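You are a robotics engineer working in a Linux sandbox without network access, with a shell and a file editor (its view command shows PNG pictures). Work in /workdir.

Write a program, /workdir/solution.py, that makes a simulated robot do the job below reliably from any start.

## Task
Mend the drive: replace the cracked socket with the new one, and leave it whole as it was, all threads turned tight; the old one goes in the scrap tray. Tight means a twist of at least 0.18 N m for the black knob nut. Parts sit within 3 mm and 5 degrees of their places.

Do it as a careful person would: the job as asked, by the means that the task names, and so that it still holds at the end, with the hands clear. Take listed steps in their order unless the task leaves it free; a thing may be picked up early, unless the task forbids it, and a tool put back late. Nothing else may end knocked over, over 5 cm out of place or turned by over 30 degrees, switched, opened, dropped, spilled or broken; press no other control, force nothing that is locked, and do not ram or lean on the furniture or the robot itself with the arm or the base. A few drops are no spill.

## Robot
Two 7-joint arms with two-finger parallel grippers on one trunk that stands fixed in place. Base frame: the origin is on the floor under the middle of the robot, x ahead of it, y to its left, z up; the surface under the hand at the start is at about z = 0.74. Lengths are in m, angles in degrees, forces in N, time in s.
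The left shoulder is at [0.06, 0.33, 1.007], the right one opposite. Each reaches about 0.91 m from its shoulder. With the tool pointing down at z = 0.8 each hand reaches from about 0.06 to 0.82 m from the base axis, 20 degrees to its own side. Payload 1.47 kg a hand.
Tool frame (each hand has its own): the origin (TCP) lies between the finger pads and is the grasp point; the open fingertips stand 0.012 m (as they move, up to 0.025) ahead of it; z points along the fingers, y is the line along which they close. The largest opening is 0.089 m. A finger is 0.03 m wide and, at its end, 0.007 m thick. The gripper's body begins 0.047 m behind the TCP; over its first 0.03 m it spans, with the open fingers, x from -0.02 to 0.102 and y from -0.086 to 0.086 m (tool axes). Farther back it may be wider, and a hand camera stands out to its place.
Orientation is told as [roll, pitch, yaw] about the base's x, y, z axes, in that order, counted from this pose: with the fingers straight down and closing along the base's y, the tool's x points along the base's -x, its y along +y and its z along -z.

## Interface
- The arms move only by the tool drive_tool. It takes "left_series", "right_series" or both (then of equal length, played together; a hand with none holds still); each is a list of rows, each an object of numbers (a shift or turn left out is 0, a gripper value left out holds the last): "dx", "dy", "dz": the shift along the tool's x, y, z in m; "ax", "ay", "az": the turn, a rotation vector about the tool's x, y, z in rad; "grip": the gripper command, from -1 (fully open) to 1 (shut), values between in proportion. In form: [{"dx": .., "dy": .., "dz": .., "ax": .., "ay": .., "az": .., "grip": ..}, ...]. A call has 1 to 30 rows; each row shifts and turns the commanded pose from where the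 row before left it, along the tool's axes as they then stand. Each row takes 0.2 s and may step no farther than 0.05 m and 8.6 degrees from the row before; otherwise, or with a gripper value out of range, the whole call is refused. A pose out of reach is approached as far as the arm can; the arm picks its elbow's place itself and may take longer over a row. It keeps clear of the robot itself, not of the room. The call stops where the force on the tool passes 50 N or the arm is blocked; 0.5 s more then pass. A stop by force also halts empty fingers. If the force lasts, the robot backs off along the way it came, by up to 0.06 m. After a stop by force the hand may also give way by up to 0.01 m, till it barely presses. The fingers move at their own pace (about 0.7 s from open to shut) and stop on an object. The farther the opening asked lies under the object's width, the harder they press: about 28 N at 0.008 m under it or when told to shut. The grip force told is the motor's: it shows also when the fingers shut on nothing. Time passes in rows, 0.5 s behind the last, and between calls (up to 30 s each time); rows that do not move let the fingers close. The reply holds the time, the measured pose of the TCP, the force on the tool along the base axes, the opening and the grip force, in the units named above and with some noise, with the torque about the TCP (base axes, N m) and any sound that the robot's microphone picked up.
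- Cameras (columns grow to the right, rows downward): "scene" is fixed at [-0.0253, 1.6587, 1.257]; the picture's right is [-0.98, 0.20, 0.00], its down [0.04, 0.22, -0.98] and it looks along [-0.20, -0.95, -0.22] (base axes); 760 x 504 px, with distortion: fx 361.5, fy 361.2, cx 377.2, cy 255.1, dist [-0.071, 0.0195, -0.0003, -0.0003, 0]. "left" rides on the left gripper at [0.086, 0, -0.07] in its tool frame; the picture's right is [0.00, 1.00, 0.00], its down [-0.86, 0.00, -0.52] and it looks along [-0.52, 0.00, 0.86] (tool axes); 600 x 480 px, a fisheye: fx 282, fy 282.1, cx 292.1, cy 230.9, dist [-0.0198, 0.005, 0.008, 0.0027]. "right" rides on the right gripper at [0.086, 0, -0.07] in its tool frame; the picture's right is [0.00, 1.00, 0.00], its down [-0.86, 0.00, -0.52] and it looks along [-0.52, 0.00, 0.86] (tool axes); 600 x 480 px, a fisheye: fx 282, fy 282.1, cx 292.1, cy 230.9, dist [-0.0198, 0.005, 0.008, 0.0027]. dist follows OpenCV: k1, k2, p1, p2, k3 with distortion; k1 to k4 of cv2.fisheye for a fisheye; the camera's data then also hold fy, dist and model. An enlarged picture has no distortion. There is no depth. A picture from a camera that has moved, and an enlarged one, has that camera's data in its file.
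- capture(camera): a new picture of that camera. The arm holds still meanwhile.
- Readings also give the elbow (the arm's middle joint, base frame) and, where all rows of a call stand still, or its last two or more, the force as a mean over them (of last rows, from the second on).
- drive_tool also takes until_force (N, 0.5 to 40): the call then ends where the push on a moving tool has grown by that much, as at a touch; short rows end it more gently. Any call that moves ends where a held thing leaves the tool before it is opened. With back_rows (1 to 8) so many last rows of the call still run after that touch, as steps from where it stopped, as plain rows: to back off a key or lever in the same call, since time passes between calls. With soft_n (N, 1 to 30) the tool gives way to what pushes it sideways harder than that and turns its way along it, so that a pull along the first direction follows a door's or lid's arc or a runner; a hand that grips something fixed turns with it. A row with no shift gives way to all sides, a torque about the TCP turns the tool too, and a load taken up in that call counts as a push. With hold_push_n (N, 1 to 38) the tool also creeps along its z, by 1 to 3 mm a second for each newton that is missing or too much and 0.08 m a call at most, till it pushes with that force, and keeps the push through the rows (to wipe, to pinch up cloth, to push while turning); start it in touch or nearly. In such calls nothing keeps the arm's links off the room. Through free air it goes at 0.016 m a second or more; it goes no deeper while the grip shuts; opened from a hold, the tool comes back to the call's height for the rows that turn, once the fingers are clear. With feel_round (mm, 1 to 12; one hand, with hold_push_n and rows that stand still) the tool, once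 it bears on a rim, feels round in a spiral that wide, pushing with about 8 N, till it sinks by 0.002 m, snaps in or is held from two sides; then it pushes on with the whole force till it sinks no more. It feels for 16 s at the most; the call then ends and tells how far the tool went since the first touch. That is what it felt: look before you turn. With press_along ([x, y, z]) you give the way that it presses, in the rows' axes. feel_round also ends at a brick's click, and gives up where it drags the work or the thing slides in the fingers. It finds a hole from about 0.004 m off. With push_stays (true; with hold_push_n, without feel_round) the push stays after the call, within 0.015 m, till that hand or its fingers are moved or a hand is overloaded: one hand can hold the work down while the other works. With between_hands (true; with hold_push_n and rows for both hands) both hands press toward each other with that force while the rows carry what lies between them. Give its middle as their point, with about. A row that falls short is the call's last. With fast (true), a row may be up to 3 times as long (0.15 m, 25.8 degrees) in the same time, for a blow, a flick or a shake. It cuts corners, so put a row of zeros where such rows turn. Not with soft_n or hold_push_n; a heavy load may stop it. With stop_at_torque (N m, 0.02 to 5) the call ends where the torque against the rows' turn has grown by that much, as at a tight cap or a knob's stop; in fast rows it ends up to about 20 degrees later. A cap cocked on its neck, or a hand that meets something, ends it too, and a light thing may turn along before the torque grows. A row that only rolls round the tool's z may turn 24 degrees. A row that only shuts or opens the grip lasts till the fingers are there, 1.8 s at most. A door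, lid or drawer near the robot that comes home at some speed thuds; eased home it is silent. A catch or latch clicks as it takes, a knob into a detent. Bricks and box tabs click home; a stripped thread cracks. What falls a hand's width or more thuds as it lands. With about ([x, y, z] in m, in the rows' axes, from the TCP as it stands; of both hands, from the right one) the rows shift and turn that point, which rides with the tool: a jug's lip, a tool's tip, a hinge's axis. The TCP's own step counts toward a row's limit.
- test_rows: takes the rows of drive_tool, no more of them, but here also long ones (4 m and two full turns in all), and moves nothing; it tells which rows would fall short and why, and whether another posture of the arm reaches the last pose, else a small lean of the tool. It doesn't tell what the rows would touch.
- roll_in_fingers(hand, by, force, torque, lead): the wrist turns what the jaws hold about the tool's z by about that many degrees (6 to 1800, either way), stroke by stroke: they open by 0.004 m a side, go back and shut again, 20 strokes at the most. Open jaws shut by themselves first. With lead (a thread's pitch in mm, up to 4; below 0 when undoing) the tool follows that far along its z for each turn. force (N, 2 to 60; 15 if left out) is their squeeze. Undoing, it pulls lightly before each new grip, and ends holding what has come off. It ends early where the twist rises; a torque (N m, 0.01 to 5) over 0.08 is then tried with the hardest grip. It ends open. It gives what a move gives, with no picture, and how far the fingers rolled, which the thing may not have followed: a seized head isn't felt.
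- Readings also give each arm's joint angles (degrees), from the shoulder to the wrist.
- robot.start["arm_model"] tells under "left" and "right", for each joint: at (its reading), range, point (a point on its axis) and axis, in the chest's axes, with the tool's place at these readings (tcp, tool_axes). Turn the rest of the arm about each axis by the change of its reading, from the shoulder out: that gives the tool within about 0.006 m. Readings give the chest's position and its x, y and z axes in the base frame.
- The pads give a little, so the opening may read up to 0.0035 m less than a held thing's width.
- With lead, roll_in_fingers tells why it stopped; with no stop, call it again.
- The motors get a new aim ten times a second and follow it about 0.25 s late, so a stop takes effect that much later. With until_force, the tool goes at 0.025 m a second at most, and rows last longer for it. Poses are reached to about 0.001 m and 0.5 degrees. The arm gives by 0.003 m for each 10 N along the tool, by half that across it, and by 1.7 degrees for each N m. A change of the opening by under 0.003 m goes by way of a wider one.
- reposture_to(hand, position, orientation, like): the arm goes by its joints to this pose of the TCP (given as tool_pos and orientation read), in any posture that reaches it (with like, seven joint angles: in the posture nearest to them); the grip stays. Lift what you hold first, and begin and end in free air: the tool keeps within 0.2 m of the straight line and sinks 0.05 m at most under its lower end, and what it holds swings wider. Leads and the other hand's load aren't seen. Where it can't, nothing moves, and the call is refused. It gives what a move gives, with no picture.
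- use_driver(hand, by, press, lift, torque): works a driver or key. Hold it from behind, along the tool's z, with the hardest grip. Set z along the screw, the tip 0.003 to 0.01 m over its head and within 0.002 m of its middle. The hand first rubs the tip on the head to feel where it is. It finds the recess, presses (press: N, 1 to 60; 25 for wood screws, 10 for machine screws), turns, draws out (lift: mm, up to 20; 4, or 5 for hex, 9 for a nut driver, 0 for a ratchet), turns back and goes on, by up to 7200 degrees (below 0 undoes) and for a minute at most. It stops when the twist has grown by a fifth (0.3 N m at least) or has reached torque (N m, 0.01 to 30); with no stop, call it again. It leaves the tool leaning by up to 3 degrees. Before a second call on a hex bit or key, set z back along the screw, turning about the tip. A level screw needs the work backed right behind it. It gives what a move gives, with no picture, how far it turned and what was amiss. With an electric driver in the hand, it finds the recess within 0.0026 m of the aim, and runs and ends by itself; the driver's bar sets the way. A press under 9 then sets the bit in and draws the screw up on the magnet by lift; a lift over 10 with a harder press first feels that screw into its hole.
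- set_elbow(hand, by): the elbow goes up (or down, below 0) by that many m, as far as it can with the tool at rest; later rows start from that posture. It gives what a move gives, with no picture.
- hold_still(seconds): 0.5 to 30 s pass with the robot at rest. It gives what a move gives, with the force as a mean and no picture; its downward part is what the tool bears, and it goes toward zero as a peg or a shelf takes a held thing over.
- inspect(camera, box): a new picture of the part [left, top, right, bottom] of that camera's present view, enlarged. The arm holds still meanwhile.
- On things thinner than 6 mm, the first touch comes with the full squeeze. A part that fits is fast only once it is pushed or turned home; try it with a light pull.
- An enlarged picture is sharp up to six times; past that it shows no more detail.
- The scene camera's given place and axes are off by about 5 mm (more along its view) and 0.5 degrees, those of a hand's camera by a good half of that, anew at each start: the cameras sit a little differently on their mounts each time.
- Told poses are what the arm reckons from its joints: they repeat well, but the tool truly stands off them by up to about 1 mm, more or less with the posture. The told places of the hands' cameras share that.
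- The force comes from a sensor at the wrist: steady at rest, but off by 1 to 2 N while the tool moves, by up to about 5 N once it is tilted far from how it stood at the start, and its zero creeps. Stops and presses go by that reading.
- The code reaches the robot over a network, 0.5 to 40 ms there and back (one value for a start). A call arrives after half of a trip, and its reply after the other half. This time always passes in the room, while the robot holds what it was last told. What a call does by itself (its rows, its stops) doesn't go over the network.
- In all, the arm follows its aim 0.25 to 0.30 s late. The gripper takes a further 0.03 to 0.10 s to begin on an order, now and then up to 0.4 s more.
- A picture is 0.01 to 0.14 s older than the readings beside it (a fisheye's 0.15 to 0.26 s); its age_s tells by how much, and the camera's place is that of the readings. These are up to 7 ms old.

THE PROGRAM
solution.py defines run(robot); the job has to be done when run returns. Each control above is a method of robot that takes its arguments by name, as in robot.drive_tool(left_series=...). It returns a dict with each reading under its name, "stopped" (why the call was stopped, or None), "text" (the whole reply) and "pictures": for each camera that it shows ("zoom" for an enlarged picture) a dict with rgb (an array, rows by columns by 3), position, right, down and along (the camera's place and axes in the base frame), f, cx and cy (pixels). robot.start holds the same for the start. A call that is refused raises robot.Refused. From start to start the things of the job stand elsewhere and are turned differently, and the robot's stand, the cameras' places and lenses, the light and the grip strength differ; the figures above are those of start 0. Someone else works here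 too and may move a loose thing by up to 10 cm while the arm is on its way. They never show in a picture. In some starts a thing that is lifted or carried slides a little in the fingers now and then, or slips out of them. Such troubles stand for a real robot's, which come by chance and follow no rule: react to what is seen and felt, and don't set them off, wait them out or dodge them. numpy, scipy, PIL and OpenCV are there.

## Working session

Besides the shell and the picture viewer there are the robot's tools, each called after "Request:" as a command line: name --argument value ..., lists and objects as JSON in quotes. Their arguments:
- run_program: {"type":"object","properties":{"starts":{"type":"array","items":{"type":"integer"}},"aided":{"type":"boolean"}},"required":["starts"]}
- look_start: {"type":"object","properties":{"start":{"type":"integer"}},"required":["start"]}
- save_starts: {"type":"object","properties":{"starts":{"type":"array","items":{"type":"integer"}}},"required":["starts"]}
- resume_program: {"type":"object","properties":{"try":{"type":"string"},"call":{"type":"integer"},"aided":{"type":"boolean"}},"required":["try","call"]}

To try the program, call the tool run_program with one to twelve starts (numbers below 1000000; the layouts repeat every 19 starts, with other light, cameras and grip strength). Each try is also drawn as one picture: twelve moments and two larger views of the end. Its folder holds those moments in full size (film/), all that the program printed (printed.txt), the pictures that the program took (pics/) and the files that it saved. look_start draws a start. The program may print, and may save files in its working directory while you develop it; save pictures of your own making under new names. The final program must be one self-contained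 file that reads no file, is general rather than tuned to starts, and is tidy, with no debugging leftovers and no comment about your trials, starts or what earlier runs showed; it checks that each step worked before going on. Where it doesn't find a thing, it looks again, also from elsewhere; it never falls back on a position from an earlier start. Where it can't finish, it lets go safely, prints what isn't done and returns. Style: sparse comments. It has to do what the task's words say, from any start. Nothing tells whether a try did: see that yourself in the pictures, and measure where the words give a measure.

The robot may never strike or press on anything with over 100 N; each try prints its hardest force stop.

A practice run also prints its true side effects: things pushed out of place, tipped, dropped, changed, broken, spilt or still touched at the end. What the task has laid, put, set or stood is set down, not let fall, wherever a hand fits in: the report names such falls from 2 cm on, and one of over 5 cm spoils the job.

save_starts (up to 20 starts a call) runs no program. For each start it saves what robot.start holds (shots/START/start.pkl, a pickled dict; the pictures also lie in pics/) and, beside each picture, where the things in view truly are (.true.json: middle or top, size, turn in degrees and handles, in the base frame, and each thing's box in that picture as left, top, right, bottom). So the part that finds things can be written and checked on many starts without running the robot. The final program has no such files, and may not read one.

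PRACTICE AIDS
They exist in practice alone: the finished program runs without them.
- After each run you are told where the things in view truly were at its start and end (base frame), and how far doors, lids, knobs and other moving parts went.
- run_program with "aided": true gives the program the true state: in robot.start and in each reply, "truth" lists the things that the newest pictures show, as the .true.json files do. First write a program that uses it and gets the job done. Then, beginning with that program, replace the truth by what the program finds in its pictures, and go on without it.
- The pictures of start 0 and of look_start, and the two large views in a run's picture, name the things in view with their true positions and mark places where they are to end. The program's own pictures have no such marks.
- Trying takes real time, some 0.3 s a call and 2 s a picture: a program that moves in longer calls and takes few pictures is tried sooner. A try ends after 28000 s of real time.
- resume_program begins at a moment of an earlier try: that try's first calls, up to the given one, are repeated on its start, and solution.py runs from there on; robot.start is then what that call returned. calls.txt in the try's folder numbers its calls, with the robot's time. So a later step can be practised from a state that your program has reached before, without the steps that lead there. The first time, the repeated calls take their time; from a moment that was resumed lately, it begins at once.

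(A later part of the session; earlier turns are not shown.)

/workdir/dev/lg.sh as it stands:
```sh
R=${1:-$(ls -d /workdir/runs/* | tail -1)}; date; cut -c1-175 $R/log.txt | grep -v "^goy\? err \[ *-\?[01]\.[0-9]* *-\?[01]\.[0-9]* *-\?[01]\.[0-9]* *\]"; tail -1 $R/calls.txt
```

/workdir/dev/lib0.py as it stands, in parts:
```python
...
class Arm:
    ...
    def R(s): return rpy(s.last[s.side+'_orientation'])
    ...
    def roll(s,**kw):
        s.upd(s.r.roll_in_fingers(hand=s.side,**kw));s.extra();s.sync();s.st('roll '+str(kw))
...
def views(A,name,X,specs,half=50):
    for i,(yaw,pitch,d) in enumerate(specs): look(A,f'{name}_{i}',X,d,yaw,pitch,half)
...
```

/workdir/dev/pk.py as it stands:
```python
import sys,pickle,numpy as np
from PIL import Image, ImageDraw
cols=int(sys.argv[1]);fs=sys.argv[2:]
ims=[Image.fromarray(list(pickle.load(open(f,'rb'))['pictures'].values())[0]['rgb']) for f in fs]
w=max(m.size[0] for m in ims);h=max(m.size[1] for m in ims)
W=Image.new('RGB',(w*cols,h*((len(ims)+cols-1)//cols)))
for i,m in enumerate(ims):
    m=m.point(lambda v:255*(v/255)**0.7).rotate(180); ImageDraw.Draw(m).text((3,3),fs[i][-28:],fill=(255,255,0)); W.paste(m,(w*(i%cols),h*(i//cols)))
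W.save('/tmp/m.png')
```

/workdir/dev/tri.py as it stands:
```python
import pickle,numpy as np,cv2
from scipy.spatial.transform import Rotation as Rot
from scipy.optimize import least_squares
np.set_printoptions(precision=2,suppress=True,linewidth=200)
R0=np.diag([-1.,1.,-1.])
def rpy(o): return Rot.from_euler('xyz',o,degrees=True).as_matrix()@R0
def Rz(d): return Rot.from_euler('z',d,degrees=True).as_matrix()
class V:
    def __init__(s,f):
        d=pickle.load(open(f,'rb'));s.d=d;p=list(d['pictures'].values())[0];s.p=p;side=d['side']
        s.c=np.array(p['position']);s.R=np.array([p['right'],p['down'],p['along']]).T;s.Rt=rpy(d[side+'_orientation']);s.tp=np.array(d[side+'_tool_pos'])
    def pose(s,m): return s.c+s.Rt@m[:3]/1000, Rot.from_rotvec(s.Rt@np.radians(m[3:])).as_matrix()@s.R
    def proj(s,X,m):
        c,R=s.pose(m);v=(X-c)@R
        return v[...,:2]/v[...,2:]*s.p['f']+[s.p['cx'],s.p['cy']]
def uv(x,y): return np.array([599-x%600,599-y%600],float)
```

```bash
cd /workdir; bash /workdir/dev/lg.sh; R=runs/011_start0; python3 dev/pk.py 3 $R/old_open.pkl $R/old_up.pkl $R/tA_1.pkl $R/fA_[03].pkl $R/fB_3.pkl $R/nB_0.pkl $R/uB_1.pkl runs/004_start0/fz45.pkl
```

```text
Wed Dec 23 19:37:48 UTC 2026
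grip 0.076 t 399.4 p [0.5641 0.0872 0.959 ] [0.1, 0.0, 170.6] F [-0.6, 0.3, 0.4] M [-0.05, -0.1, -0.02] w 0.0759 0.0 q [ 156  -31 -117   95  -29   72   35]
grip 0.000 t 404.6 p [0.5646 0.0871 0.8437] [0.1, 0.0, 170.1] F [-0.2, 0.1, 0.8] M [-0.03, -0.03, -0.02] w 0.067 27.8 q [ 159  -39 -124  103  -38   59   40]
   T cracked socket [0.564, 0.088, 0.857] [0.067, 0.022, 0.024] -100.0 0
    | left hand out of reach, approached as far as the arm can: row 6 (row 6: joint 1 at its end (1 is at the shoulder); short by 0.014 m and 3.0 degrees)
goy err [21.4 45.5  6.6] t 409.7 p [ 0.4794 -0.0995  0.9066] [0.1, 0.0, 129.7] F [0.1, -0.1, 0.8] M [0.0, 0.0, -0.01] w 0.067 27.7 q [176 -67 -92  84 -66  90  29]
    | left hand out of reach, approached as far as the arm can: row 1 (row 1: joint 1 at its end (1 is at the shoulder); short by 0.025 m and 5.0 degrees)
goy err [21.2 45.6  6.7] t 410.4 p [ 0.4792 -0.0994  0.9067] [0.1, 0.0, 129.7] F [-0.4, -0.1, 0.5] M [0.0, -0.08, -0.01] w 0.067 28.2 q [175 -66 -92  84 -66  90  29]
    | left hand out of reach, approached as far as the arm can: row 1 (row 1: joint 1 at its end (1 is at the shoulder); short by 0.04 m and 3.0 degrees)
goy err [ 21.   44.7 119.4] t 411.2 p [ 0.479  -0.1003  0.9014] [0.1, 0.0, 129.7] F [0.0, 0.2, 0.4] M [-0.05, -0.01, -0.01] w 0.067 27.6 q [176 -67 -93  85 -67  90  29]
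grip 0.078 t 414.8 p [ 0.4786 -0.1007  0.8819] [0.1, 0.0, 129.2] F [-0.3, -0.2, 0.7] M [0.01, -0.05, -0.02] w 0.0781 0.1 q [175 -68 -94  86 -68  88  29]
    | left hand out of reach, approached as far as the arm can: row 2 (row 2: joint 1 at its end (1 is at the shoulder); short by 0.01 m and 0.0 degrees)
go err [  0.2   1.  -29. ] t 415.8 p [ 0.4792 -0.0993  0.9124] [-0.2, 0.3, 129.8] F [-0.2, 0.0, 0.9] M [-0.02, -0.04, -0.02] w 0.0781 0.0 q [175 -66 -92  85 -66  90  29]
    | left hand out of reach, approached as far as the arm can: row 1 (row 1: joint 1 at its end (1 is at the shoulder); short by 0.025 m and 0.0 degrees)
go err [20.9 44.9 11.4] t 416.5 p [ 0.4789 -0.1001  0.9114] [-0.2, 0.3, 129.8] F [-0.1, 0.1, 0.9] M [-0.03, -0.01, -0.02] w 0.0781 0.0 q [176 -66 -92  84 -66  90  29]
   T cracked socket [0.422, -0.13, 0.755] [0.067, 0.022, 0.024] 94.0 176
    | left hand out of reach, approached as far as the arm can: row 1 (row 1: joint 1 at its end (1 is at the shoulder); short by 0.006 m and 6.0 degrees)
goy err [58.2 66.3 17.9] t 417.2 p [ 0.4784 -0.1005  0.9117] [0.2, 0.6, 127.7] F [-0.2, 0.0, 0.7] M [-0.01, -0.04, -0.02] w 0.0781 0.1 q [175 -66 -92  85 -66  90  27]
    | left hand out of reach, approached as far as the arm can: row 1 (row 1: joint 1 at its end (1 is at the shoulder); short by 0.018 m and 7.0 degrees)
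goy err [20.6 88.2 17.9] t 418.7 p [ 0.4786 -0.1004  0.9117] [0.2, 0.6, 127.3] F [-0.3, -0.1, 0.8] M [0.0, -0.05, -0.01] w 0.0781 0.1 q [175 -66 -92  85 -66  90  27]
    | left hand out of reach, approached as far as the arm can: row 1 (row 1: joint 1 at its end (1 is at the shoulder); short by 0.024 m and 8.0 degrees)
goy err [-17.2  66.4  17.8] t 420.2 p [ 0.4786 -0.1004  0.9116] [0.2, 0.6, 127.3] F [-0.3, 0.0, 0.6] M [-0.02, -0.05, -0.02] w 0.0781 0.2 q [175 -66 -92  85 -66  90  27]
   T drive frame [0.563, 0.118, 0.805] [0.254, 0.123, 0.13] -100.0 0
   T new socket [0.359, 0.041, 0.752] [0.067, 0.022, 0.024] -84.0 0
   T keeper block [0.38, 0.221, 0.75] [0.022, 0.068, 0.02] -99.0 0
   T drive motor [0.501, 0.44, 0.804] [0.085, 0.084, 0.128] -165.0 0
   T pulley guard [0.62, 0.418, 0.754] [0.236, 0.037, 0.029] -100.0 0
   T tension spring pack [0.4, 0.329, 0.747] [0.061, 0.014, 0.014] -99.0 0
   T black knob nut [0.4, 0.45, 0.75] [0.03, 0.03, 0.02] -176.0 0
   T black knob nut [0.339, 0.45, 0.75] [0.03, 0.03, 0.02] -173.0 0
   T cracked socket [0.422, -0.13, 0.755] [0.067, 0.022, 0.024] 94.0 176
   T drive leaflet [0.8, 0.12, 0.873] [0.42, 0.193, 0.265] -91.0 0
341 504.4 s inspect
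```

View /tmp/m.png

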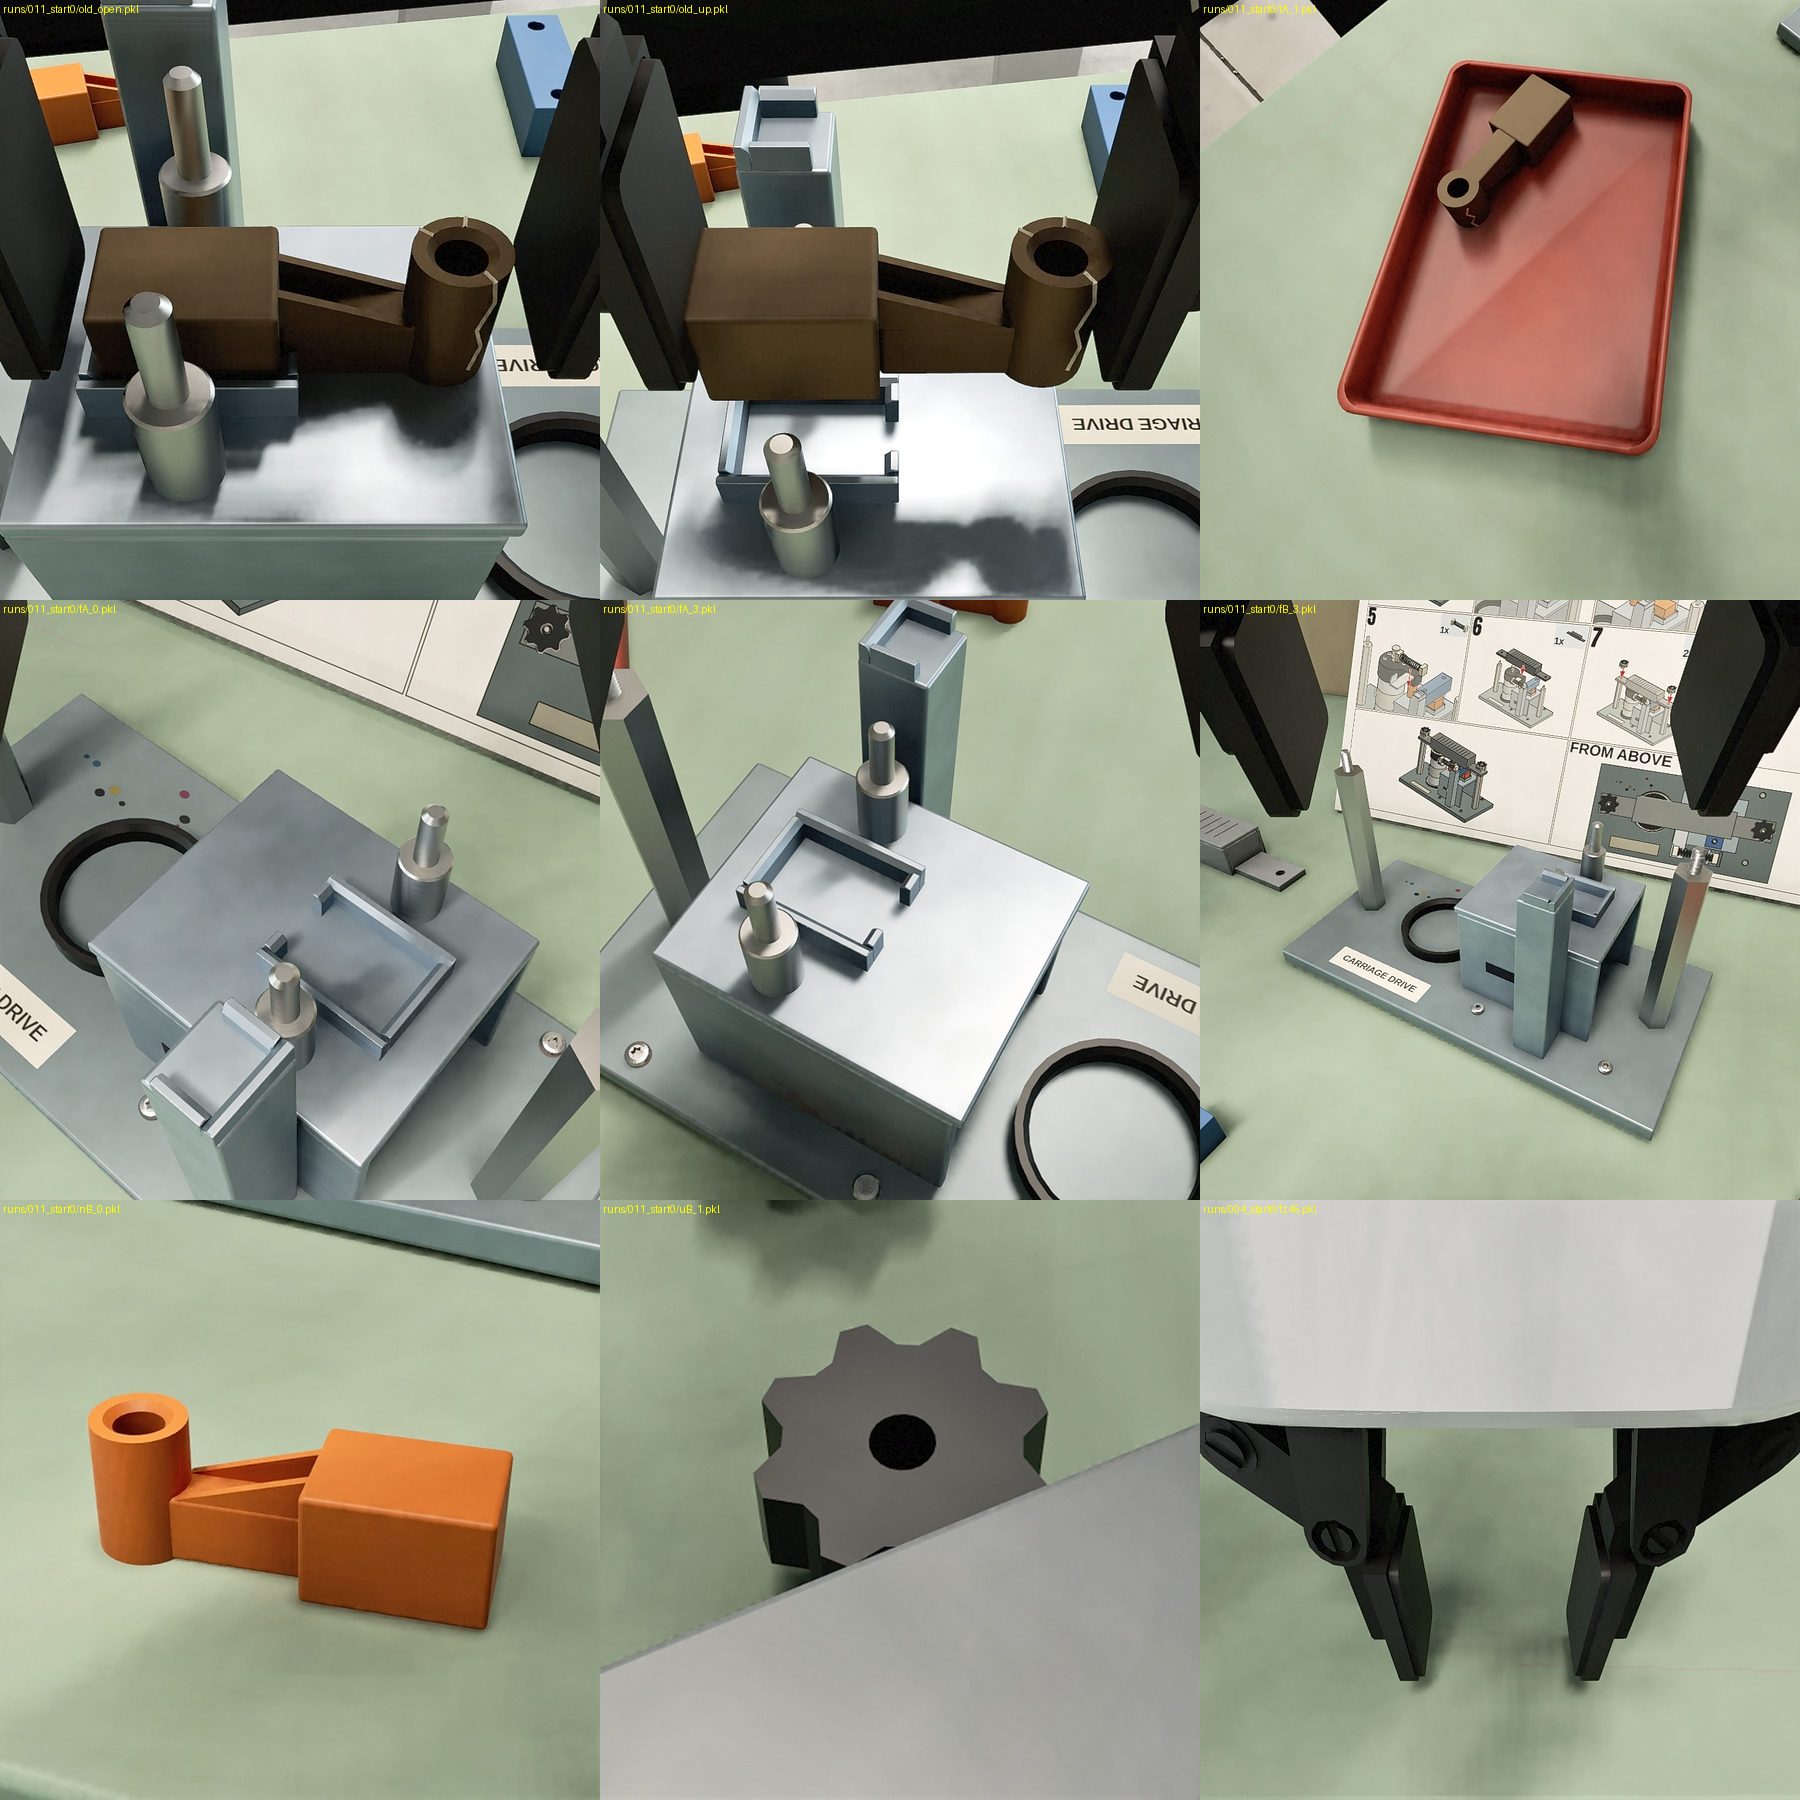

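```bash
cd /workdir/dev; cat > t2.py <<'EOF'
from tri import *
import json
def proj(p,X):
    v=(X-p['position'])@np.array([p['right'],p['down'],p['along']]).T
    r=np.hypot(v[...,0],v[...,1]);th=np.arctan2(r,v[...,2]);k=p['dist']
    td=th*(1+k[0]*th**2+k[1]*th**4+k[2]*th**6+k[3]*th**8)
    return (p['cx']+p['f']*td*v[...,0]/r).astype('f4'),(p['cy']+p['fy']*td*v[...,1]/r).astype('f4')
xs=np.arange(1.0,0.1,-0.0035);ys=np.arange(0.95,-0.65,-0.0035)
X=np.stack([*np.meshgrid(xs,ys,indexing='ij'),np.full((len(xs),len(ys)),.74)],-1)
out=[]
for s in range(19):
    d=pickle.load(open(f'../shots/{s}/start.pkl','rb'))
    im={c:cv2.remap(d['pictures'][c]['rgb'],*proj(d['pictures'][c],X),cv2.INTER_LINEAR) for c in('left','right')}
    m=np.where((X[...,1]>-0.05)[...,None],im['left'],im['right']).copy()
    for sy in(.33,-.33): cv2.circle(m,(int((0.95-sy)/.0035),int(.94/.0035)),int(.7/.0035),(255,255,0))
    cv2.putText(m,str(s),(5,20),0,.7,(255,0,0),2);out.append(m)
    p=d['pictures']['left'];R=rpy(d['left_orientation'])
    print(s,R.T@(p['position']-d['left_tool_pos'])*1000,R.T@p['along']*1000,p['f'],p['cx'],p['cy'],p['dist'],d['pictures']['scene']['position'])
out.append(out[0]*0)
cv2.imwrite('/tmp/m.png',np.vstack([np.hstack(out[i:i+4]) for i in range(0,20,4)])[...,::-1])
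EOF
python3 t2.py
```

```text
0 [ 85.98  -0.3  -69.85] [-517.01   -0.3   856.  ] 282.0 292.1 230.9 [-0.02  0.01  0.01  0.  ] [-0.03  1.66  1.26]
1 [ 85.9    0.38 -69.6 ] [-515.9   -0.   856.7] 282.0 292.1 230.9 [-0.02  0.01  0.01  0.  ] [-0.34  1.46  1.97]
2 [ 86.08  -0.1  -69.85] [-517.41   -0.3   855.6 ] 282.0 292.1 230.9 [-0.02  0.01  0.01  0.  ] [-0.15  1.53  1.8 ]
3 [ 86.32  -0.13 -69.75] [-515.5   -0.   856.9] 282.0 292.1 230.9 [-0.02  0.01  0.01  0.  ] [-0.43 -1.25  1.69]
4 [ 86.42   0.17 -69.45] [-518.19    0.51  855.2 ] 282.0 292.1 230.9 [-0.02  0.01  0.01  0.  ] [-0.29  1.26  2.15]
5 [ 86.22   0.32 -69.75] [-517.09   -1.99  855.9 ] 282.0 292.1 230.9 [-0.02  0.01  0.01  0.  ] [-0.42  1.26  1.97]
6 [ 86.1   -0.35 -70.  ] [-517.     1.5  856. ] 282.0 292.1 230.9 [-0.02  0.01  0.01  0.  ] [-0.3   1.22  2.21]
7 [ 86.32   0.06 -70.05] [-517.29   -0.01  855.9 ] 282.0 292.1 230.9 [-0.02  0.01  0.01  0.  ] [ 0.05 -1.44  1.89]
8 [ 86.28   0.1  -70.15] [-518.11    0.1   855.31] 282.0 292.1 230.9 [-0.02  0.01  0.01  0.  ] [-0.07 -1.31  1.89]
9 [ 86.2   0.4 -69.8] [-516.9   -0.8  856.1] 282.0 292.1 230.9 [-0.02  0.01  0.01  0.  ] [-0.61  1.59  2.3 ]
10 [ 86.52  -0.1  -70.05] [-517.19   -0.4   855.8 ] 282.0 292.1 230.9 [-0.02  0.01  0.01  0.  ] [-1.11  1.71  1.86]
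11 [ 86.    -0.03 -69.8 ] [-517.3   -0.3  855.9] 282.0 292.1 230.9 [-0.02  0.01  0.01  0.  ] [0.11 1.22 2.09]
12 [ 86.42   0.05 -70.05] [-516.1   -0.2  856.5] 282.0 292.1 230.9 [-0.02  0.01  0.01  0.  ] [ 0.14 -1.52  1.99]
13 [ 86.26  -0.1  -70.  ] [-515.81    3.5   856.8 ] 282.0 292.1 230.9 [-0.02  0.01  0.01  0.  ] [ 0.17 -0.88  2.1 ]
14 [ 86.18   0.2  -69.85] [-516.51   -0.9   856.3 ] 282.0 292.1 230.9 [-0.02  0.01  0.01  0.  ] [0.12 1.09 2.22]
15 [ 86.62  -0.25 -69.95] [-517.59    0.2   855.7 ] 282.0 292.1 230.9 [-0.02  0.01  0.01  0.  ] [-0.2   1.74  2.17]
16 [ 86.5   0.2 -70. ] [-518.5    0.   855.1] 282.0 292.1 230.9 [-0.02  0.01  0.01  0.  ] [0.02 1.8  2.01]
17 [ 86.5  -0.2 -70.1] [-516.9   -1.3  856. ] 282.0 292.1 230.9 [-0.02  0.01  0.01  0.  ] [-0.24  1.52  1.74]
18 [ 86.1   0.3 -69.6] [-518.2   -0.4  855.3] 282.0 292.1 230.9 [-0.02  0.01  0.01  0.  ] [0.03 1.36 1.97]
```

View /tmp/m.png

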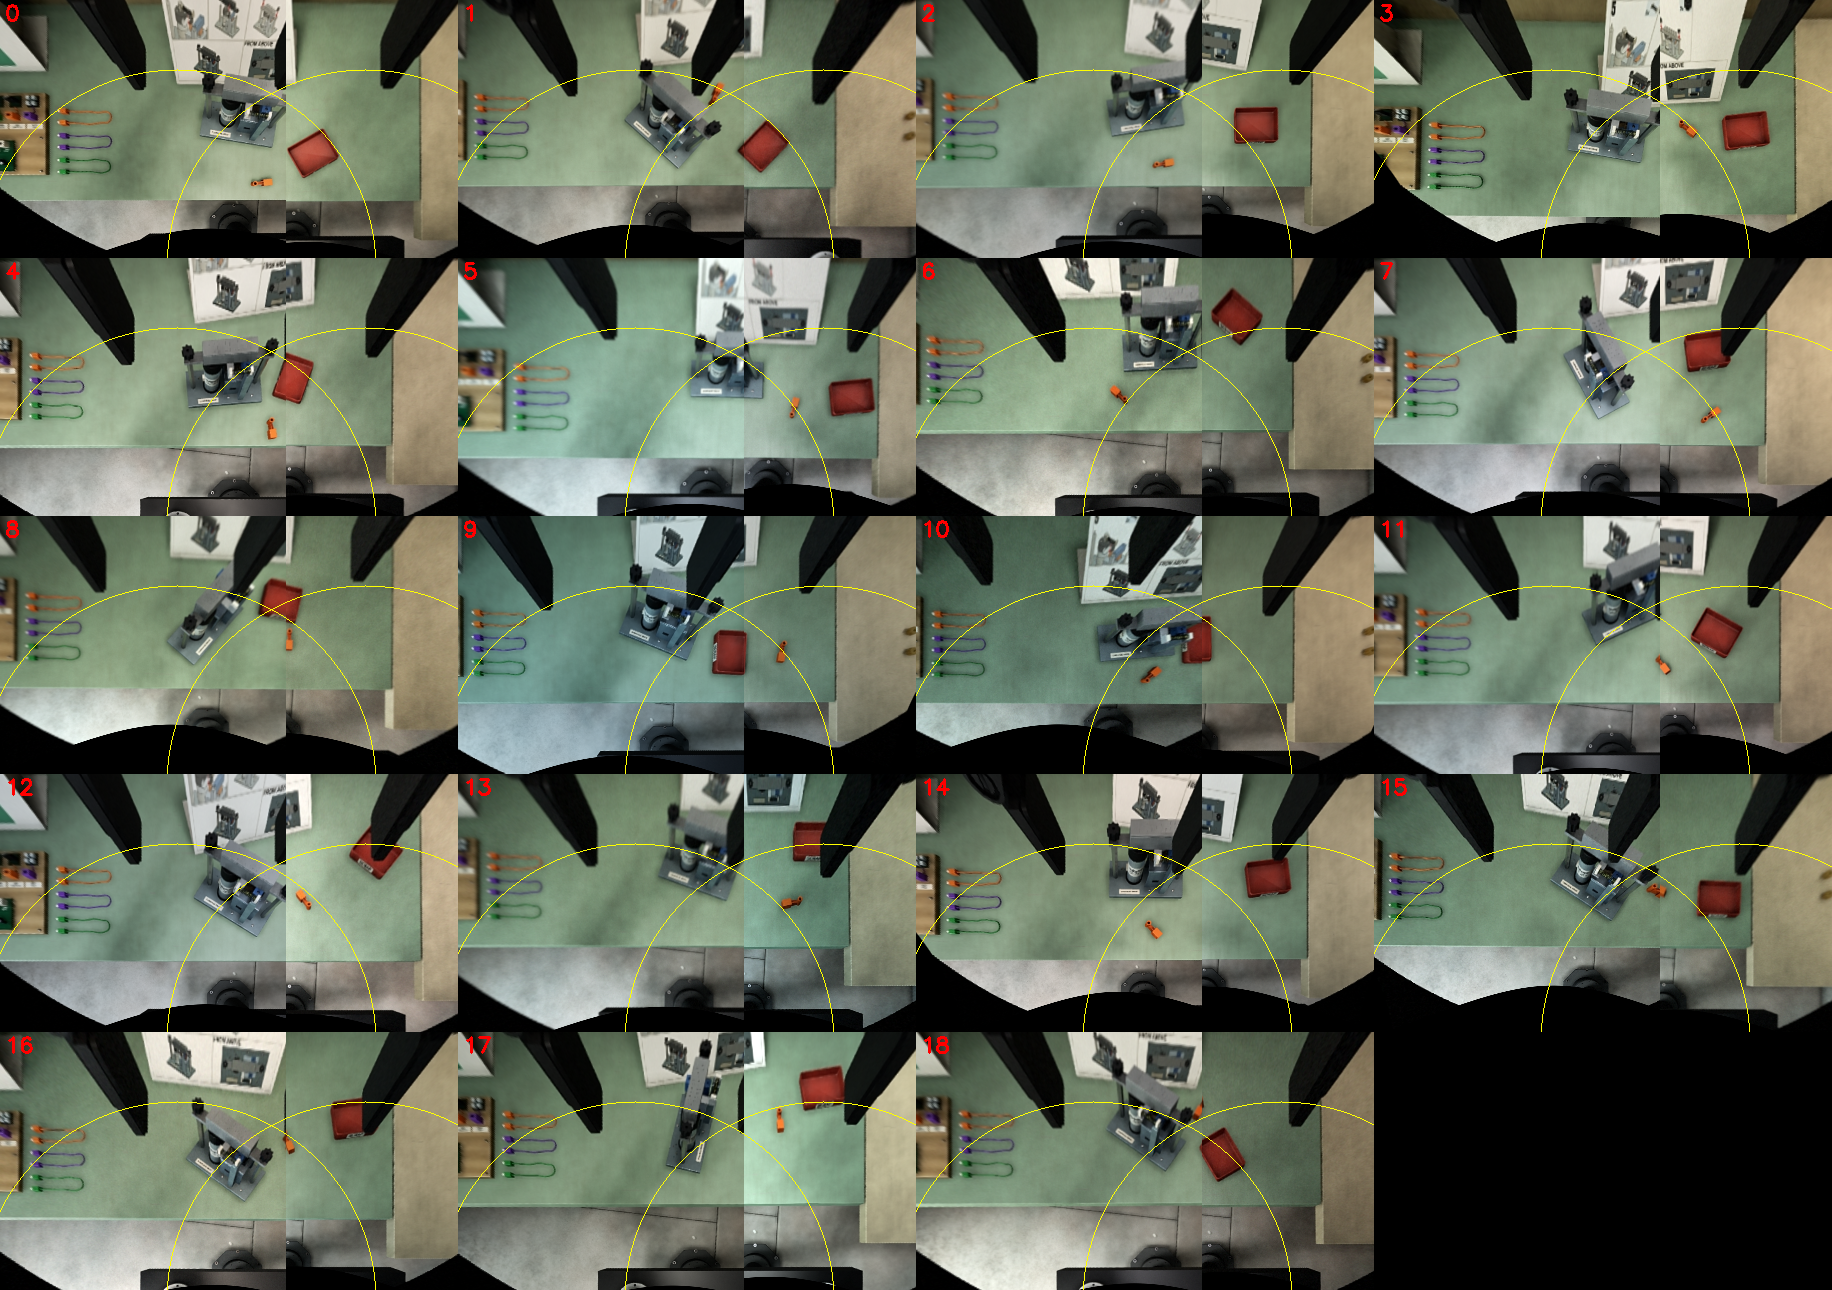

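```bash
mkdir -p /workdir/src; cd /workdir/src; cat > a_head.py <<'EOF'
"""Mend the carriage drive: strip it, swap the cracked socket, and build it up again.

Poses are 4x4 matrices in metres. Shapes are given in millimetres, each part in its own frame.
"""
import cv2
import numpy as np
from scipy.spatial.transform import Rotation

MM = 0.001
UP = np.array([0.0, 0.0, 1.0])
DOWN = np.diag([-1.0, 1.0, -1.0])


class Trouble(Exception):
    """A step that could not be done."""


def turn(axis, degrees):
    axis = np.eye(3)["xyz".index(axis)] if isinstance(axis, str) else np.asarray(axis, float)
    return Rotation.from_rotvec(axis * np.radians(degrees)).as_matrix()


def pose(position=(0, 0, 0), rotation=np.eye(3)):
    T = np.eye(4)
    T[:3, :3], T[:3, 3] = rotation, position
    return T


def flat(x, y, z, yaw=0.0):
    return pose((x, y, z), turn("z", yaw))


def inv(T):
    return pose(-T[:3, :3].T @ T[:3, 3], T[:3, :3].T)


def apply(T, points):
    return np.asarray(points) @ T[:3, :3].T + T[:3, 3]


def shifted(T, shift):
    return pose(T[:3, 3] + shift, T[:3, :3])


def raised(T, height):
    return shifted(T, UP * height)


def nudged(T, twist):
    """T shifted and turned about its own origin, along the axes of its parent frame."""
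    return pose(T[:3, 3] + twist[:3], Rotation.from_rotvec(twist[3:]).as_matrix() @ T[:3, :3])


def twist_between(A, B):
    return np.r_[B[:3, 3] - A[:3, 3], Rotation.from_matrix(B[:3, :3] @ A[:3, :3].T).as_rotvec()]


def apart(A, B):
    """Distance in metres and angle in degrees between two poses."""
    twist = twist_between(A, B)
    return np.linalg.norm(twist[:3]), np.degrees(np.linalg.norm(twist[3:]))


def yaw_of(T):
    return np.degrees(np.arctan2(T[1, 0] - T[0, 1], T[0, 0] + T[1, 1]))


def tilt_of(T):
    return np.degrees(np.arccos(np.clip(T[2, 2], -1, 1)))


def spread(shift_mm, turn_degrees):
    return np.r_[np.broadcast_to(shift_mm, 3) * MM, np.radians(np.broadcast_to(turn_degrees, 3))]


EOF
cat > b_solid.py <<'EOF'
# ---------------------------------------------------------------- shapes

class Solid:
    """A convex piece spanned by two rings of corners."""

    def __init__(self, low, high, smooth=False, drawn=True):
        low, high = np.asarray(low, float) * MM, np.asarray(high, float) * MM
        self.low, self.high, self.smooth, self.drawn = low, high, smooth, drawn
        self.corners = np.vstack([low, high])
        self.centre = self.corners.mean(0)
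        self.radius = np.linalg.norm(self.corners - self.centre, axis=1).max()
        sides = np.cross(np.roll(high, -1, 0) - low, high - np.roll(low, -1, 0))
        caps = [np.cross(ring - ring.mean(0), np.roll(ring, -1, 0) - ring.mean(0)).sum(0) for ring in (low, high)]
        normals = np.vstack([sides, caps])
        anchors = np.vstack([low, low[:1], high[:1]])
        normals /= np.linalg.norm(normals, axis=1)[:, None]
        self.normals = normals * np.sign(((anchors - self.centre) * normals).sum(1))[:, None]
        self.offsets = (anchors * self.normals).sum(1)

    def edges(self):
        """Each edge as (start, end, normal on one side, normal on the other, whether it is a crease)."""
        n = len(self.low)
        for i in range(n):
            j = (i + 1) % n
            yield self.low[i], self.low[j], self.normals[i], self.normals[n], True
            yield self.high[i], self.high[j], self.normals[i], self.normals[n + 1], True
            yield self.low[j], self.high[j], self.normals[i], self.normals[j], not self.smooth

    def distance(self, points):
        return (points @ self.normals.T - self.offsets).max(-1)

    def hides(self, points, eye):
        """Which of the points lie behind this solid as seen from the eye."""
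        rays = eye - points
        off = np.linalg.norm(np.cross(self.centre - points, rays), axis=1) / np.linalg.norm(rays, axis=1)
        near = np.flatnonzero(off < self.radius)
        room = self.offsets - 0.15 * MM - points[near] @ self.normals.T
        rate = rays[near] @ self.normals.T
        reach = room / np.where(np.abs(rate) < 1e-12, 1e-12, rate)
        enter = np.where(rate <= -1e-12, reach, 0).max(1, initial=0)
        leave = np.where(rate > -1e-12, reach, 1).min(1, initial=1)
        hidden = np.zeros(len(points), bool)
        hidden[near] = enter < leave
        return hidden


def level(outline, z):
    return np.c_[outline, np.full(len(outline), float(z))]


def rectangle(x0, x1, y0, y1):
    return np.array([(x0, y0), (x1, y0), (x1, y1), (x0, y1)], float)


def circle(x, y, radius, sides=32, phase=0.0):
    angles = np.radians(phase) + np.arange(sides) * 2 * np.pi / sides
    return np.c_[x + radius * np.cos(angles), y + radius * np.sin(angles)]


def prism(outline, z0, z1, **kind):
    return Solid(level(outline, z0), level(outline, z1), **kind)


def box(x0, x1, y0, y1, z0, z1, **kind):
    return prism(rectangle(x0, x1, y0, y1), z0, z1, **kind)


def rod(x, y, radius, z0, z1, top_radius=None):
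    sides = 32 if radius > 6 else 16
    top = circle(x, y, top_radius or radius, sides)
    return Solid(level(circle(x, y, radius, sides), z0), level(top, z1), smooth=True)


class Shape:
    """Solids, plus outlines marked on their faces, with sample points along everything that shows as an edge."""

    def __init__(self, solids, marks=(), spacing=2.0):
        self.solids = solids
        edges = [edge for solid in solids if solid.drawn for edge in solid.edges()]
        for ring, facing in marks:
            normal = UP * facing
            edges += [(a * MM, b * MM, normal, normal, True) for a, b in zip(ring, np.roll(ring, -1, 0))]
        self.corners = np.vstack([solid.corners for solid in solids])
        if not edges:
            return
        starts, ends, first, second, crease = map(np.array, zip(*edges))
        lengths = np.linalg.norm(ends - starts, axis=1)
        counts = np.maximum(1, np.round(lengths / (spacing * MM))).astype(int)
        which = np.repeat(np.arange(len(edges)), counts)
        along = np.concatenate([(np.arange(count) + 0.5) / count for count in counts])
        points = starts[which] + (ends - starts)[which] * along[:, None]
        first, second = first[which], second[which]
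        marked = (first == second).all(1)
        keep = marked | ((self.distance(points + 0.3 * MM * (first - 0.3 * second)) > 0)
                         & (self.distance(points + 0.3 * MM * (second - 0.3 * first)) > 0))
        self.points, self.first, self.second = points[keep], first[keep], second[keep]
        self.tangents = ((ends - starts) / lengths[:, None])[which][keep]
        self.crease = crease[which][keep]

    def distance(self, points):
        return np.min([solid.distance(points) for solid in self.solids], axis=0)

    def facing(self, eye):
        """Indices of the samples that show as edges from the eye, if nothing is in the way."""
        first = ((eye - self.points) * self.first).sum(1) > 0
        second = ((eye - self.points) * self.second).sum(1) > 0
        return np.flatnonzero(np.where(self.crease, first | second, first != second))


EOF
cat > d_view.py <<'EOF'
# ---------------------------------------------------------------- pictures

def tip_reach(width):
    """How far the fingertips stand ahead of the TCP at an opening."""
    return np.sqrt(0.055 ** 2 - ((width - 0.017) / 2) ** 2) - 0.0298


def gripper_shape(width):
    half, tip = width / MM / 2, tip_reach(width) / MM
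    solids = [box(-20, 102, -62, 62, -130, -47, drawn=False), box(-40, 40, -45, 45, -260, -77, drawn=False)]
    for side in (1, -1):
        def ring(inner, outer, z, x=15.5):
            return level(rectangle(-x, x, side * inner, side * outer), z)
        solids += [Solid(ring(half, half + 7.5, tip), ring(half, half + 7.5, tip - 16), drawn=False),
                   Solid(ring(half, half + 12, tip - 15), ring(half, half + 12, tip - 33), drawn=False),
                   Solid(ring(half, half + 22, tip - 30, 19), ring(half, half + 26, tip - 45, 19), drawn=False),
                   Solid(ring(half, half + 26, tip - 45, 19), ring(12, 52 + half * 0.75, -62, 20), drawn=False)]
    return Shape(solids)


class View:
    """One picture from a hand camera, with the tool's pose and opening at that moment."""

    def __init__(self, picture, tool, width, mount):
        self.picture, self.tool, self.mount = picture, tool, mount
        self.gripper = gripper_shape(width)
        axes = np.array([picture["right"], picture["down"], picture["along"]]).T
        self.told = inv(tool) @ pose(picture["position"], Rotation.from_matrix(axes).as_matrix())
        self.rgb = np.asarray(picture["rgb"], np.float32)
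        self.tone = cv2.GaussianBlur(np.sqrt(self.rgb + 6) * 16, (0, 0), 0.8)

    @property
    def camera(self):
        return self.tool @ nudged(self.told, self.mount)

    def pixels(self, seen):
        """Pixels of points given in the camera's own axes."""
        p = self.picture
        if p.get("model") == "fisheye":
            off = np.hypot(seen[..., 0], seen[..., 1]) + 1e-12
            angle = np.arctan2(off, seen[..., 2])
            bent = angle * np.polyval([*p["dist"][::-1], 1], np.minimum(angle, 1.4) ** 2)
            plane = seen[..., :2] * (bent / off)[..., None]
        else:
            plane = seen[..., :2] / np.maximum(seen[..., 2:], 1e-4)
        return plane * [p["f"], p.get("fy", p["f"])] + [p["cx"], p["cy"]]

    def project(self, points):
        return self.pixels(apply(inv(self.camera), points))

    def covers(self, pixels, margin=3):
        height, width = self.rgb.shape[:2]
        inside = ((pixels >= margin) & (pixels < np.array([width, height]) - margin - 1)).all(-1)
        if self.picture.get("model") == "fisheye":
            inside &= np.linalg.norm(pixels - [self.picture["cx"], self.picture["cy"]], axis=-1) < 1.04 * self.picture["f"]
        return inside

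    def hidden(self, points, bodies=()):
        eye = self.camera[:3, 3]
        hidden = np.zeros(len(points), bool)
        for shape, T in [(self.gripper, self.tool)] + [(body.shape, body.world(self)) for body in bodies]:
            local, local_eye = apply(inv(T), points), apply(inv(T), eye)
            for solid in shape.solids:
                hidden |= solid.hides(local, local_eye)
        return hidden

    def outline(self, body, bodies):
        """The body's visible edge samples, in its own frame: points and tangents."""
        T, shape = body.world(self), body.shape
        index = shape.facing(apply(inv(T), self.camera[:3, 3]))
        index = index[self.covers(self.project(apply(T, shape.points[index])))]
        index = index[~self.hidden(apply(T, shape.points[index]), bodies)]
        return shape.points[index], shape.tangents[index]

    def normals(self, T, points, tangents):
        pixels = self.project(apply(T, points))
        along = self.project(apply(T, points + tangents * 1e-4)) - pixels
        along /= np.linalg.norm(along, axis=-1, keepdims=True) + 1e-12
        return pixels, np.stack([-along[..., 1], along[..., 0]], -1)

    def edges_near(self, pixels, normals, reach):
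        """For each pixel, the offsets along its normal of the strongest edges there (inf where there is none)."""
        steps = np.arange(-reach - 2, reach + 2.01, 0.5)
        line = pixels[:, None] + normals[:, None] * steps[:, None]
        along = np.c_[normals[:, 1], -normals[:, 0]][:, None]
        strips = [sample(self.tone, line + along * shift) for shift in (-2, 0, 2)]
        slope = sum(strip[:, 2:] - strip[:, :-2] for strip in strips) / 3
        strength = np.linalg.norm(slope, axis=2)
        sideways = np.linalg.norm(strips[2] - strips[0], axis=2)[:, 1:-1] / 4
        before, here, after = strength[:, :-2], strength[:, 1:-1], strength[:, 2:]
        peak = (here > before) & (here >= after) & (here > 3.0) & (sideways[:, 1:-1] < 0.4 * here)
        peak &= here > 0.3 * cv2.dilate(here, np.ones((1, 13)))
        offsets = steps[2:-2] + 0.25 * (before - after) / np.minimum(before - 2 * here + after, -1e-6)
        best = np.argsort(np.where(peak, -here, 0), axis=1)[:, :4]
        return np.where(np.take_along_axis(peak, best, 1), np.take_along_axis(offsets, best, 1), np.inf)


def sample(image, pixels):
    pixels = np.asarray(pixels, np.float32)
    count = pixels.size // 2
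    padded = np.zeros((count // 1024 * 1024 + 1024, 2), np.float32)
    padded[:count] = pixels.reshape(-1, 2)
    values = cv2.remap(image, padded.reshape(-1, 1024, 2), None, cv2.INTER_LINEAR, borderMode=cv2.BORDER_REPLICATE)
    return values.reshape(-1, *image.shape[2:])[:count].reshape(*pixels.shape[:-1], *image.shape[2:])


class Body:
    """A shape at a pose, in the base frame or, if held, in the tool frame. With a spread, a fit may move it."""

    def __init__(self, shape, T, doubt=None, held=False):
        self.shape, self.T, self.doubt, self.held = shape, T, doubt, held
        self.prior, self.match, self.samples = T, 0.0, 0

    def world(self, view):
        return view.tool @ self.T if self.held else self.T


def fit(views, bodies, reaches=(4.0, 2.0, 1.0), calibrate=False):
    """Move the free bodies, and if asked the camera's mount, until their edges lie on those in the pictures.

    Each reach is the search distance of one round, in millimetres. Afterwards a body's match tells
    what share of its visible edges was found.
    """
    free = [body for body in bodies if body.doubt is not None]
    mount = views[0].mount
    doubts = np.concatenate([body.doubt for body in free] + [spread(3, 0.4) * (1 if calibrate else 1e-4)])
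    first_mount = mount.copy()
    for reach in reaches:
        groups = []
        for view in views:
            for k, body in enumerate(free):
                points, tangents = view.outline(body, bodies)
                if len(points) < 5:
                    continue
                T = body.world(view)
                pixels, normals = view.normals(T, points, tangents)
                scale = view.picture["f"] * MM / np.linalg.norm(apply(T, points) - view.camera[:3, 3], axis=1).mean()
                span = max(2.0, reach * scale)
                found = view.edges_near(pixels, normals, np.ceil(span)) + (pixels * normals).sum(1)[:, None]
                groups.append((view, k, points, normals, found, span, scale))
        for width in (1.0, 0.7, 0.5, 0.4, 0.35, 0.35):
            errors = np.concatenate([twist_between(body.prior, body.T) for body in free] + [mount - first_mount])
            H, g = np.diag(doubts ** -2.0), -errors / doubts ** 2
            tally = np.zeros((len(free), 2))
            for view, k, points, normals, found, span, scale in groups:
                body, camera = free[k], view.camera
                T = body.world(view)
                world = apply(T, points)
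                seen = apply(inv(camera), world)
                pixels = view.pixels(seen)
                gaps = found - (pixels * normals).sum(1)[:, None]
                gap = gaps[np.arange(len(gaps)), np.abs(gaps).argmin(1)]
                tally[k] += (np.abs(gap) < max(1.0, 0.4 * scale)).sum(), len(gap)
                gap = np.clip(gap, -1e3, 1e3)
                weight = np.maximum(0, 1 - (gap / max(1.5, 1.6 * width * span)) ** 2) ** 2 / max(1.0, 0.6 * scale) ** 2
                slope = np.stack([((view.pixels(seen + step) - pixels) * normals).sum(1) / 1e-6
                                  for step in np.eye(3) * 1e-6], 1) @ camera[:3, :3].T
                J = np.zeros((len(gap), len(doubts)))
                axes = view.tool[:3, :3]
                J[:, 6 * k:6 * k + 6] = np.hstack([part @ axes if body.held else part
                                                   for part in (slope, np.cross(world - T[:3, 3], slope))])
                J[:, -6:] = -np.hstack([slope @ axes, np.cross(world - camera[:3, 3], slope) @ axes])
                H += J.T @ (J * weight[:, None])
                g += J.T @ (gap * weight)
            step = np.linalg.solve(H, g)
            for k, body in enumerate(free):
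                body.T = nudged(body.T, step[6 * k:6 * k + 6])
                body.match, body.samples = tally[k, 0] / max(tally[k, 1], 1), int(tally[k, 1])
            if calibrate:
                mount += step[-6:]


EOF
cd ../dev; cat > vis.py <<'EOF'
import pickle,glob,os,sys,time
for f in ['a_head','b_solid','c_parts','d_view','e_find']:
    if os.path.exists(f'/workdir/src/{f}.py'): exec(compile(open(f'/workdir/src/{f}.py').read(),f,'exec'))
np.set_printoptions(precision=2,suppress=True,linewidth=200)
def tool_of(d,side): return pose(d[side+'_tool_pos'],Rotation.from_euler('xyz',d[side+'_orientation'],degrees=True).as_matrix()@DOWN)
def load(f,mount,side=None):
    d=pickle.load(open(f,'rb'));side=side or d['side']
    p=d['pictures'].get(side) or d['pictures']['zoom']
    v=View(p,tool_of(d,side),d[side+'_grip_width'],mount);v.d=d;v.name=f[-22:];return v
def overlay(v,bodies,z=1,grip=False):
    im=(255*(v.rgb/255)**0.7).astype('u1');im=cv2.resize(im,None,fx=z,fy=z,interpolation=cv2.INTER_CUBIC)
    cols=[(255,0,0),(255,255,0),(0,255,255),(255,0,255),(0,255,0),(255,128,0),(128,128,255),(255,255,255)]
    for i,b in enumerate(bodies):
        if not hasattr(b.shape,'points'): continue
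        P,_=v.outline(b,bodies)
        for u in (v.project(apply(b.world(v),P))+.5)*z-.5: cv2.circle(im,(int(u[0]*16),int(u[1]*16)),14,cols[i%8],-1,cv2.LINE_AA,4)
    if grip:
        for s in v.gripper.solids:
            for a,b,*_ in s.edges():
                u=v.project(apply(v.tool,np.linspace(a,b,12)))*z
                if np.abs(u).max()<3000: cv2.polylines(im,[u.astype('i4')],False,(0,255,0))
    im=np.ascontiguousarray(im[::-1,::-1]);cv2.putText(im,getattr(v,'name',''),(3,14),0,.45,(255,255,0))
    return im
def show(ims,cols=3,f='/tmp/m.png'):
    h=max(i.shape[0] for i in ims);w=max(i.shape[1] for i in ims);W=np.zeros((h*((len(ims)+cols-1)//cols),w*cols,3),'u1')
    for k,i in enumerate(ims): W[h*(k//cols):h*(k//cols)+i.shape[0],w*(k%cols):w*(k%cols)+i.shape[1]]=i
    cv2.imwrite(f,W[...,::-1])
def pstr(T): return '%s yaw %.2f tilt %.2f'%(T[:3,3]*1000,yaw_of(T),tilt_of(T))
def ortho(v,T,z,xr,yr,res=0.2):
    xs=np.arange(*xr,res);ys=np.arange(*yr,res)[::-1]
    X=np.stack([*np.meshgrid(xs,ys),np.full((len(ys),len(xs)),z)],-1)*MM
    u=v.project(apply(T,X)).astype('f4')
    im=cv2.remap((255*(v.rgb/255)**0.7).astype('u1'),u,None,cv2.INTER_LINEAR)
    for x in range(int(np.ceil(xr[0]/10))*10,int(xr[1]),10):
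        i=int(round((x-xr[0])/res));im[::4,i]=(255,0,0);cv2.putText(im,str(x),(i+2,10),0,.35,(255,255,0))
    for y in range(int(np.ceil(yr[0]/10))*10,int(yr[1]),10):
        i=int(round((ys[0]-y)/res))
        if 0<=i<len(ys): im[i,::4]=(255,0,0);cv2.putText(im,str(y),(0,i-2),0,.35,(255,255,0))
    return im
EOF
cat > t3.py <<'EOF'
from vis import *
m=np.r_[np.array([-.5,.1,-.4])*MM,np.radians([.11,-.04,0])]
D=flat(.5692,.1167,.74,-99.6)
L=lambda n:load('../runs/'+n+'.pkl',m)
show([ortho(L('011_start0/fB_1'),D,12,(-140,140),(-80,70),.32),ortho(L('011_start0/fB_2'),D,12,(-140,140),(-80,70),.32),
ortho(L('011_start0/fA_0'),D,76,(-30,110),(-40,40),.16),ortho(L('011_start0/fA_3'),D,81,(-30,110),(-40,40),.16),
ortho(L('009_start0/mA_3'),D,117.5,(-75,75),(-62,40),.2),ortho(L('009_start0/gA_3'),D,146,(-140,140),(-60,60),.32)],2)
EOF
python3 t3.py
```

```text
(no output)
```

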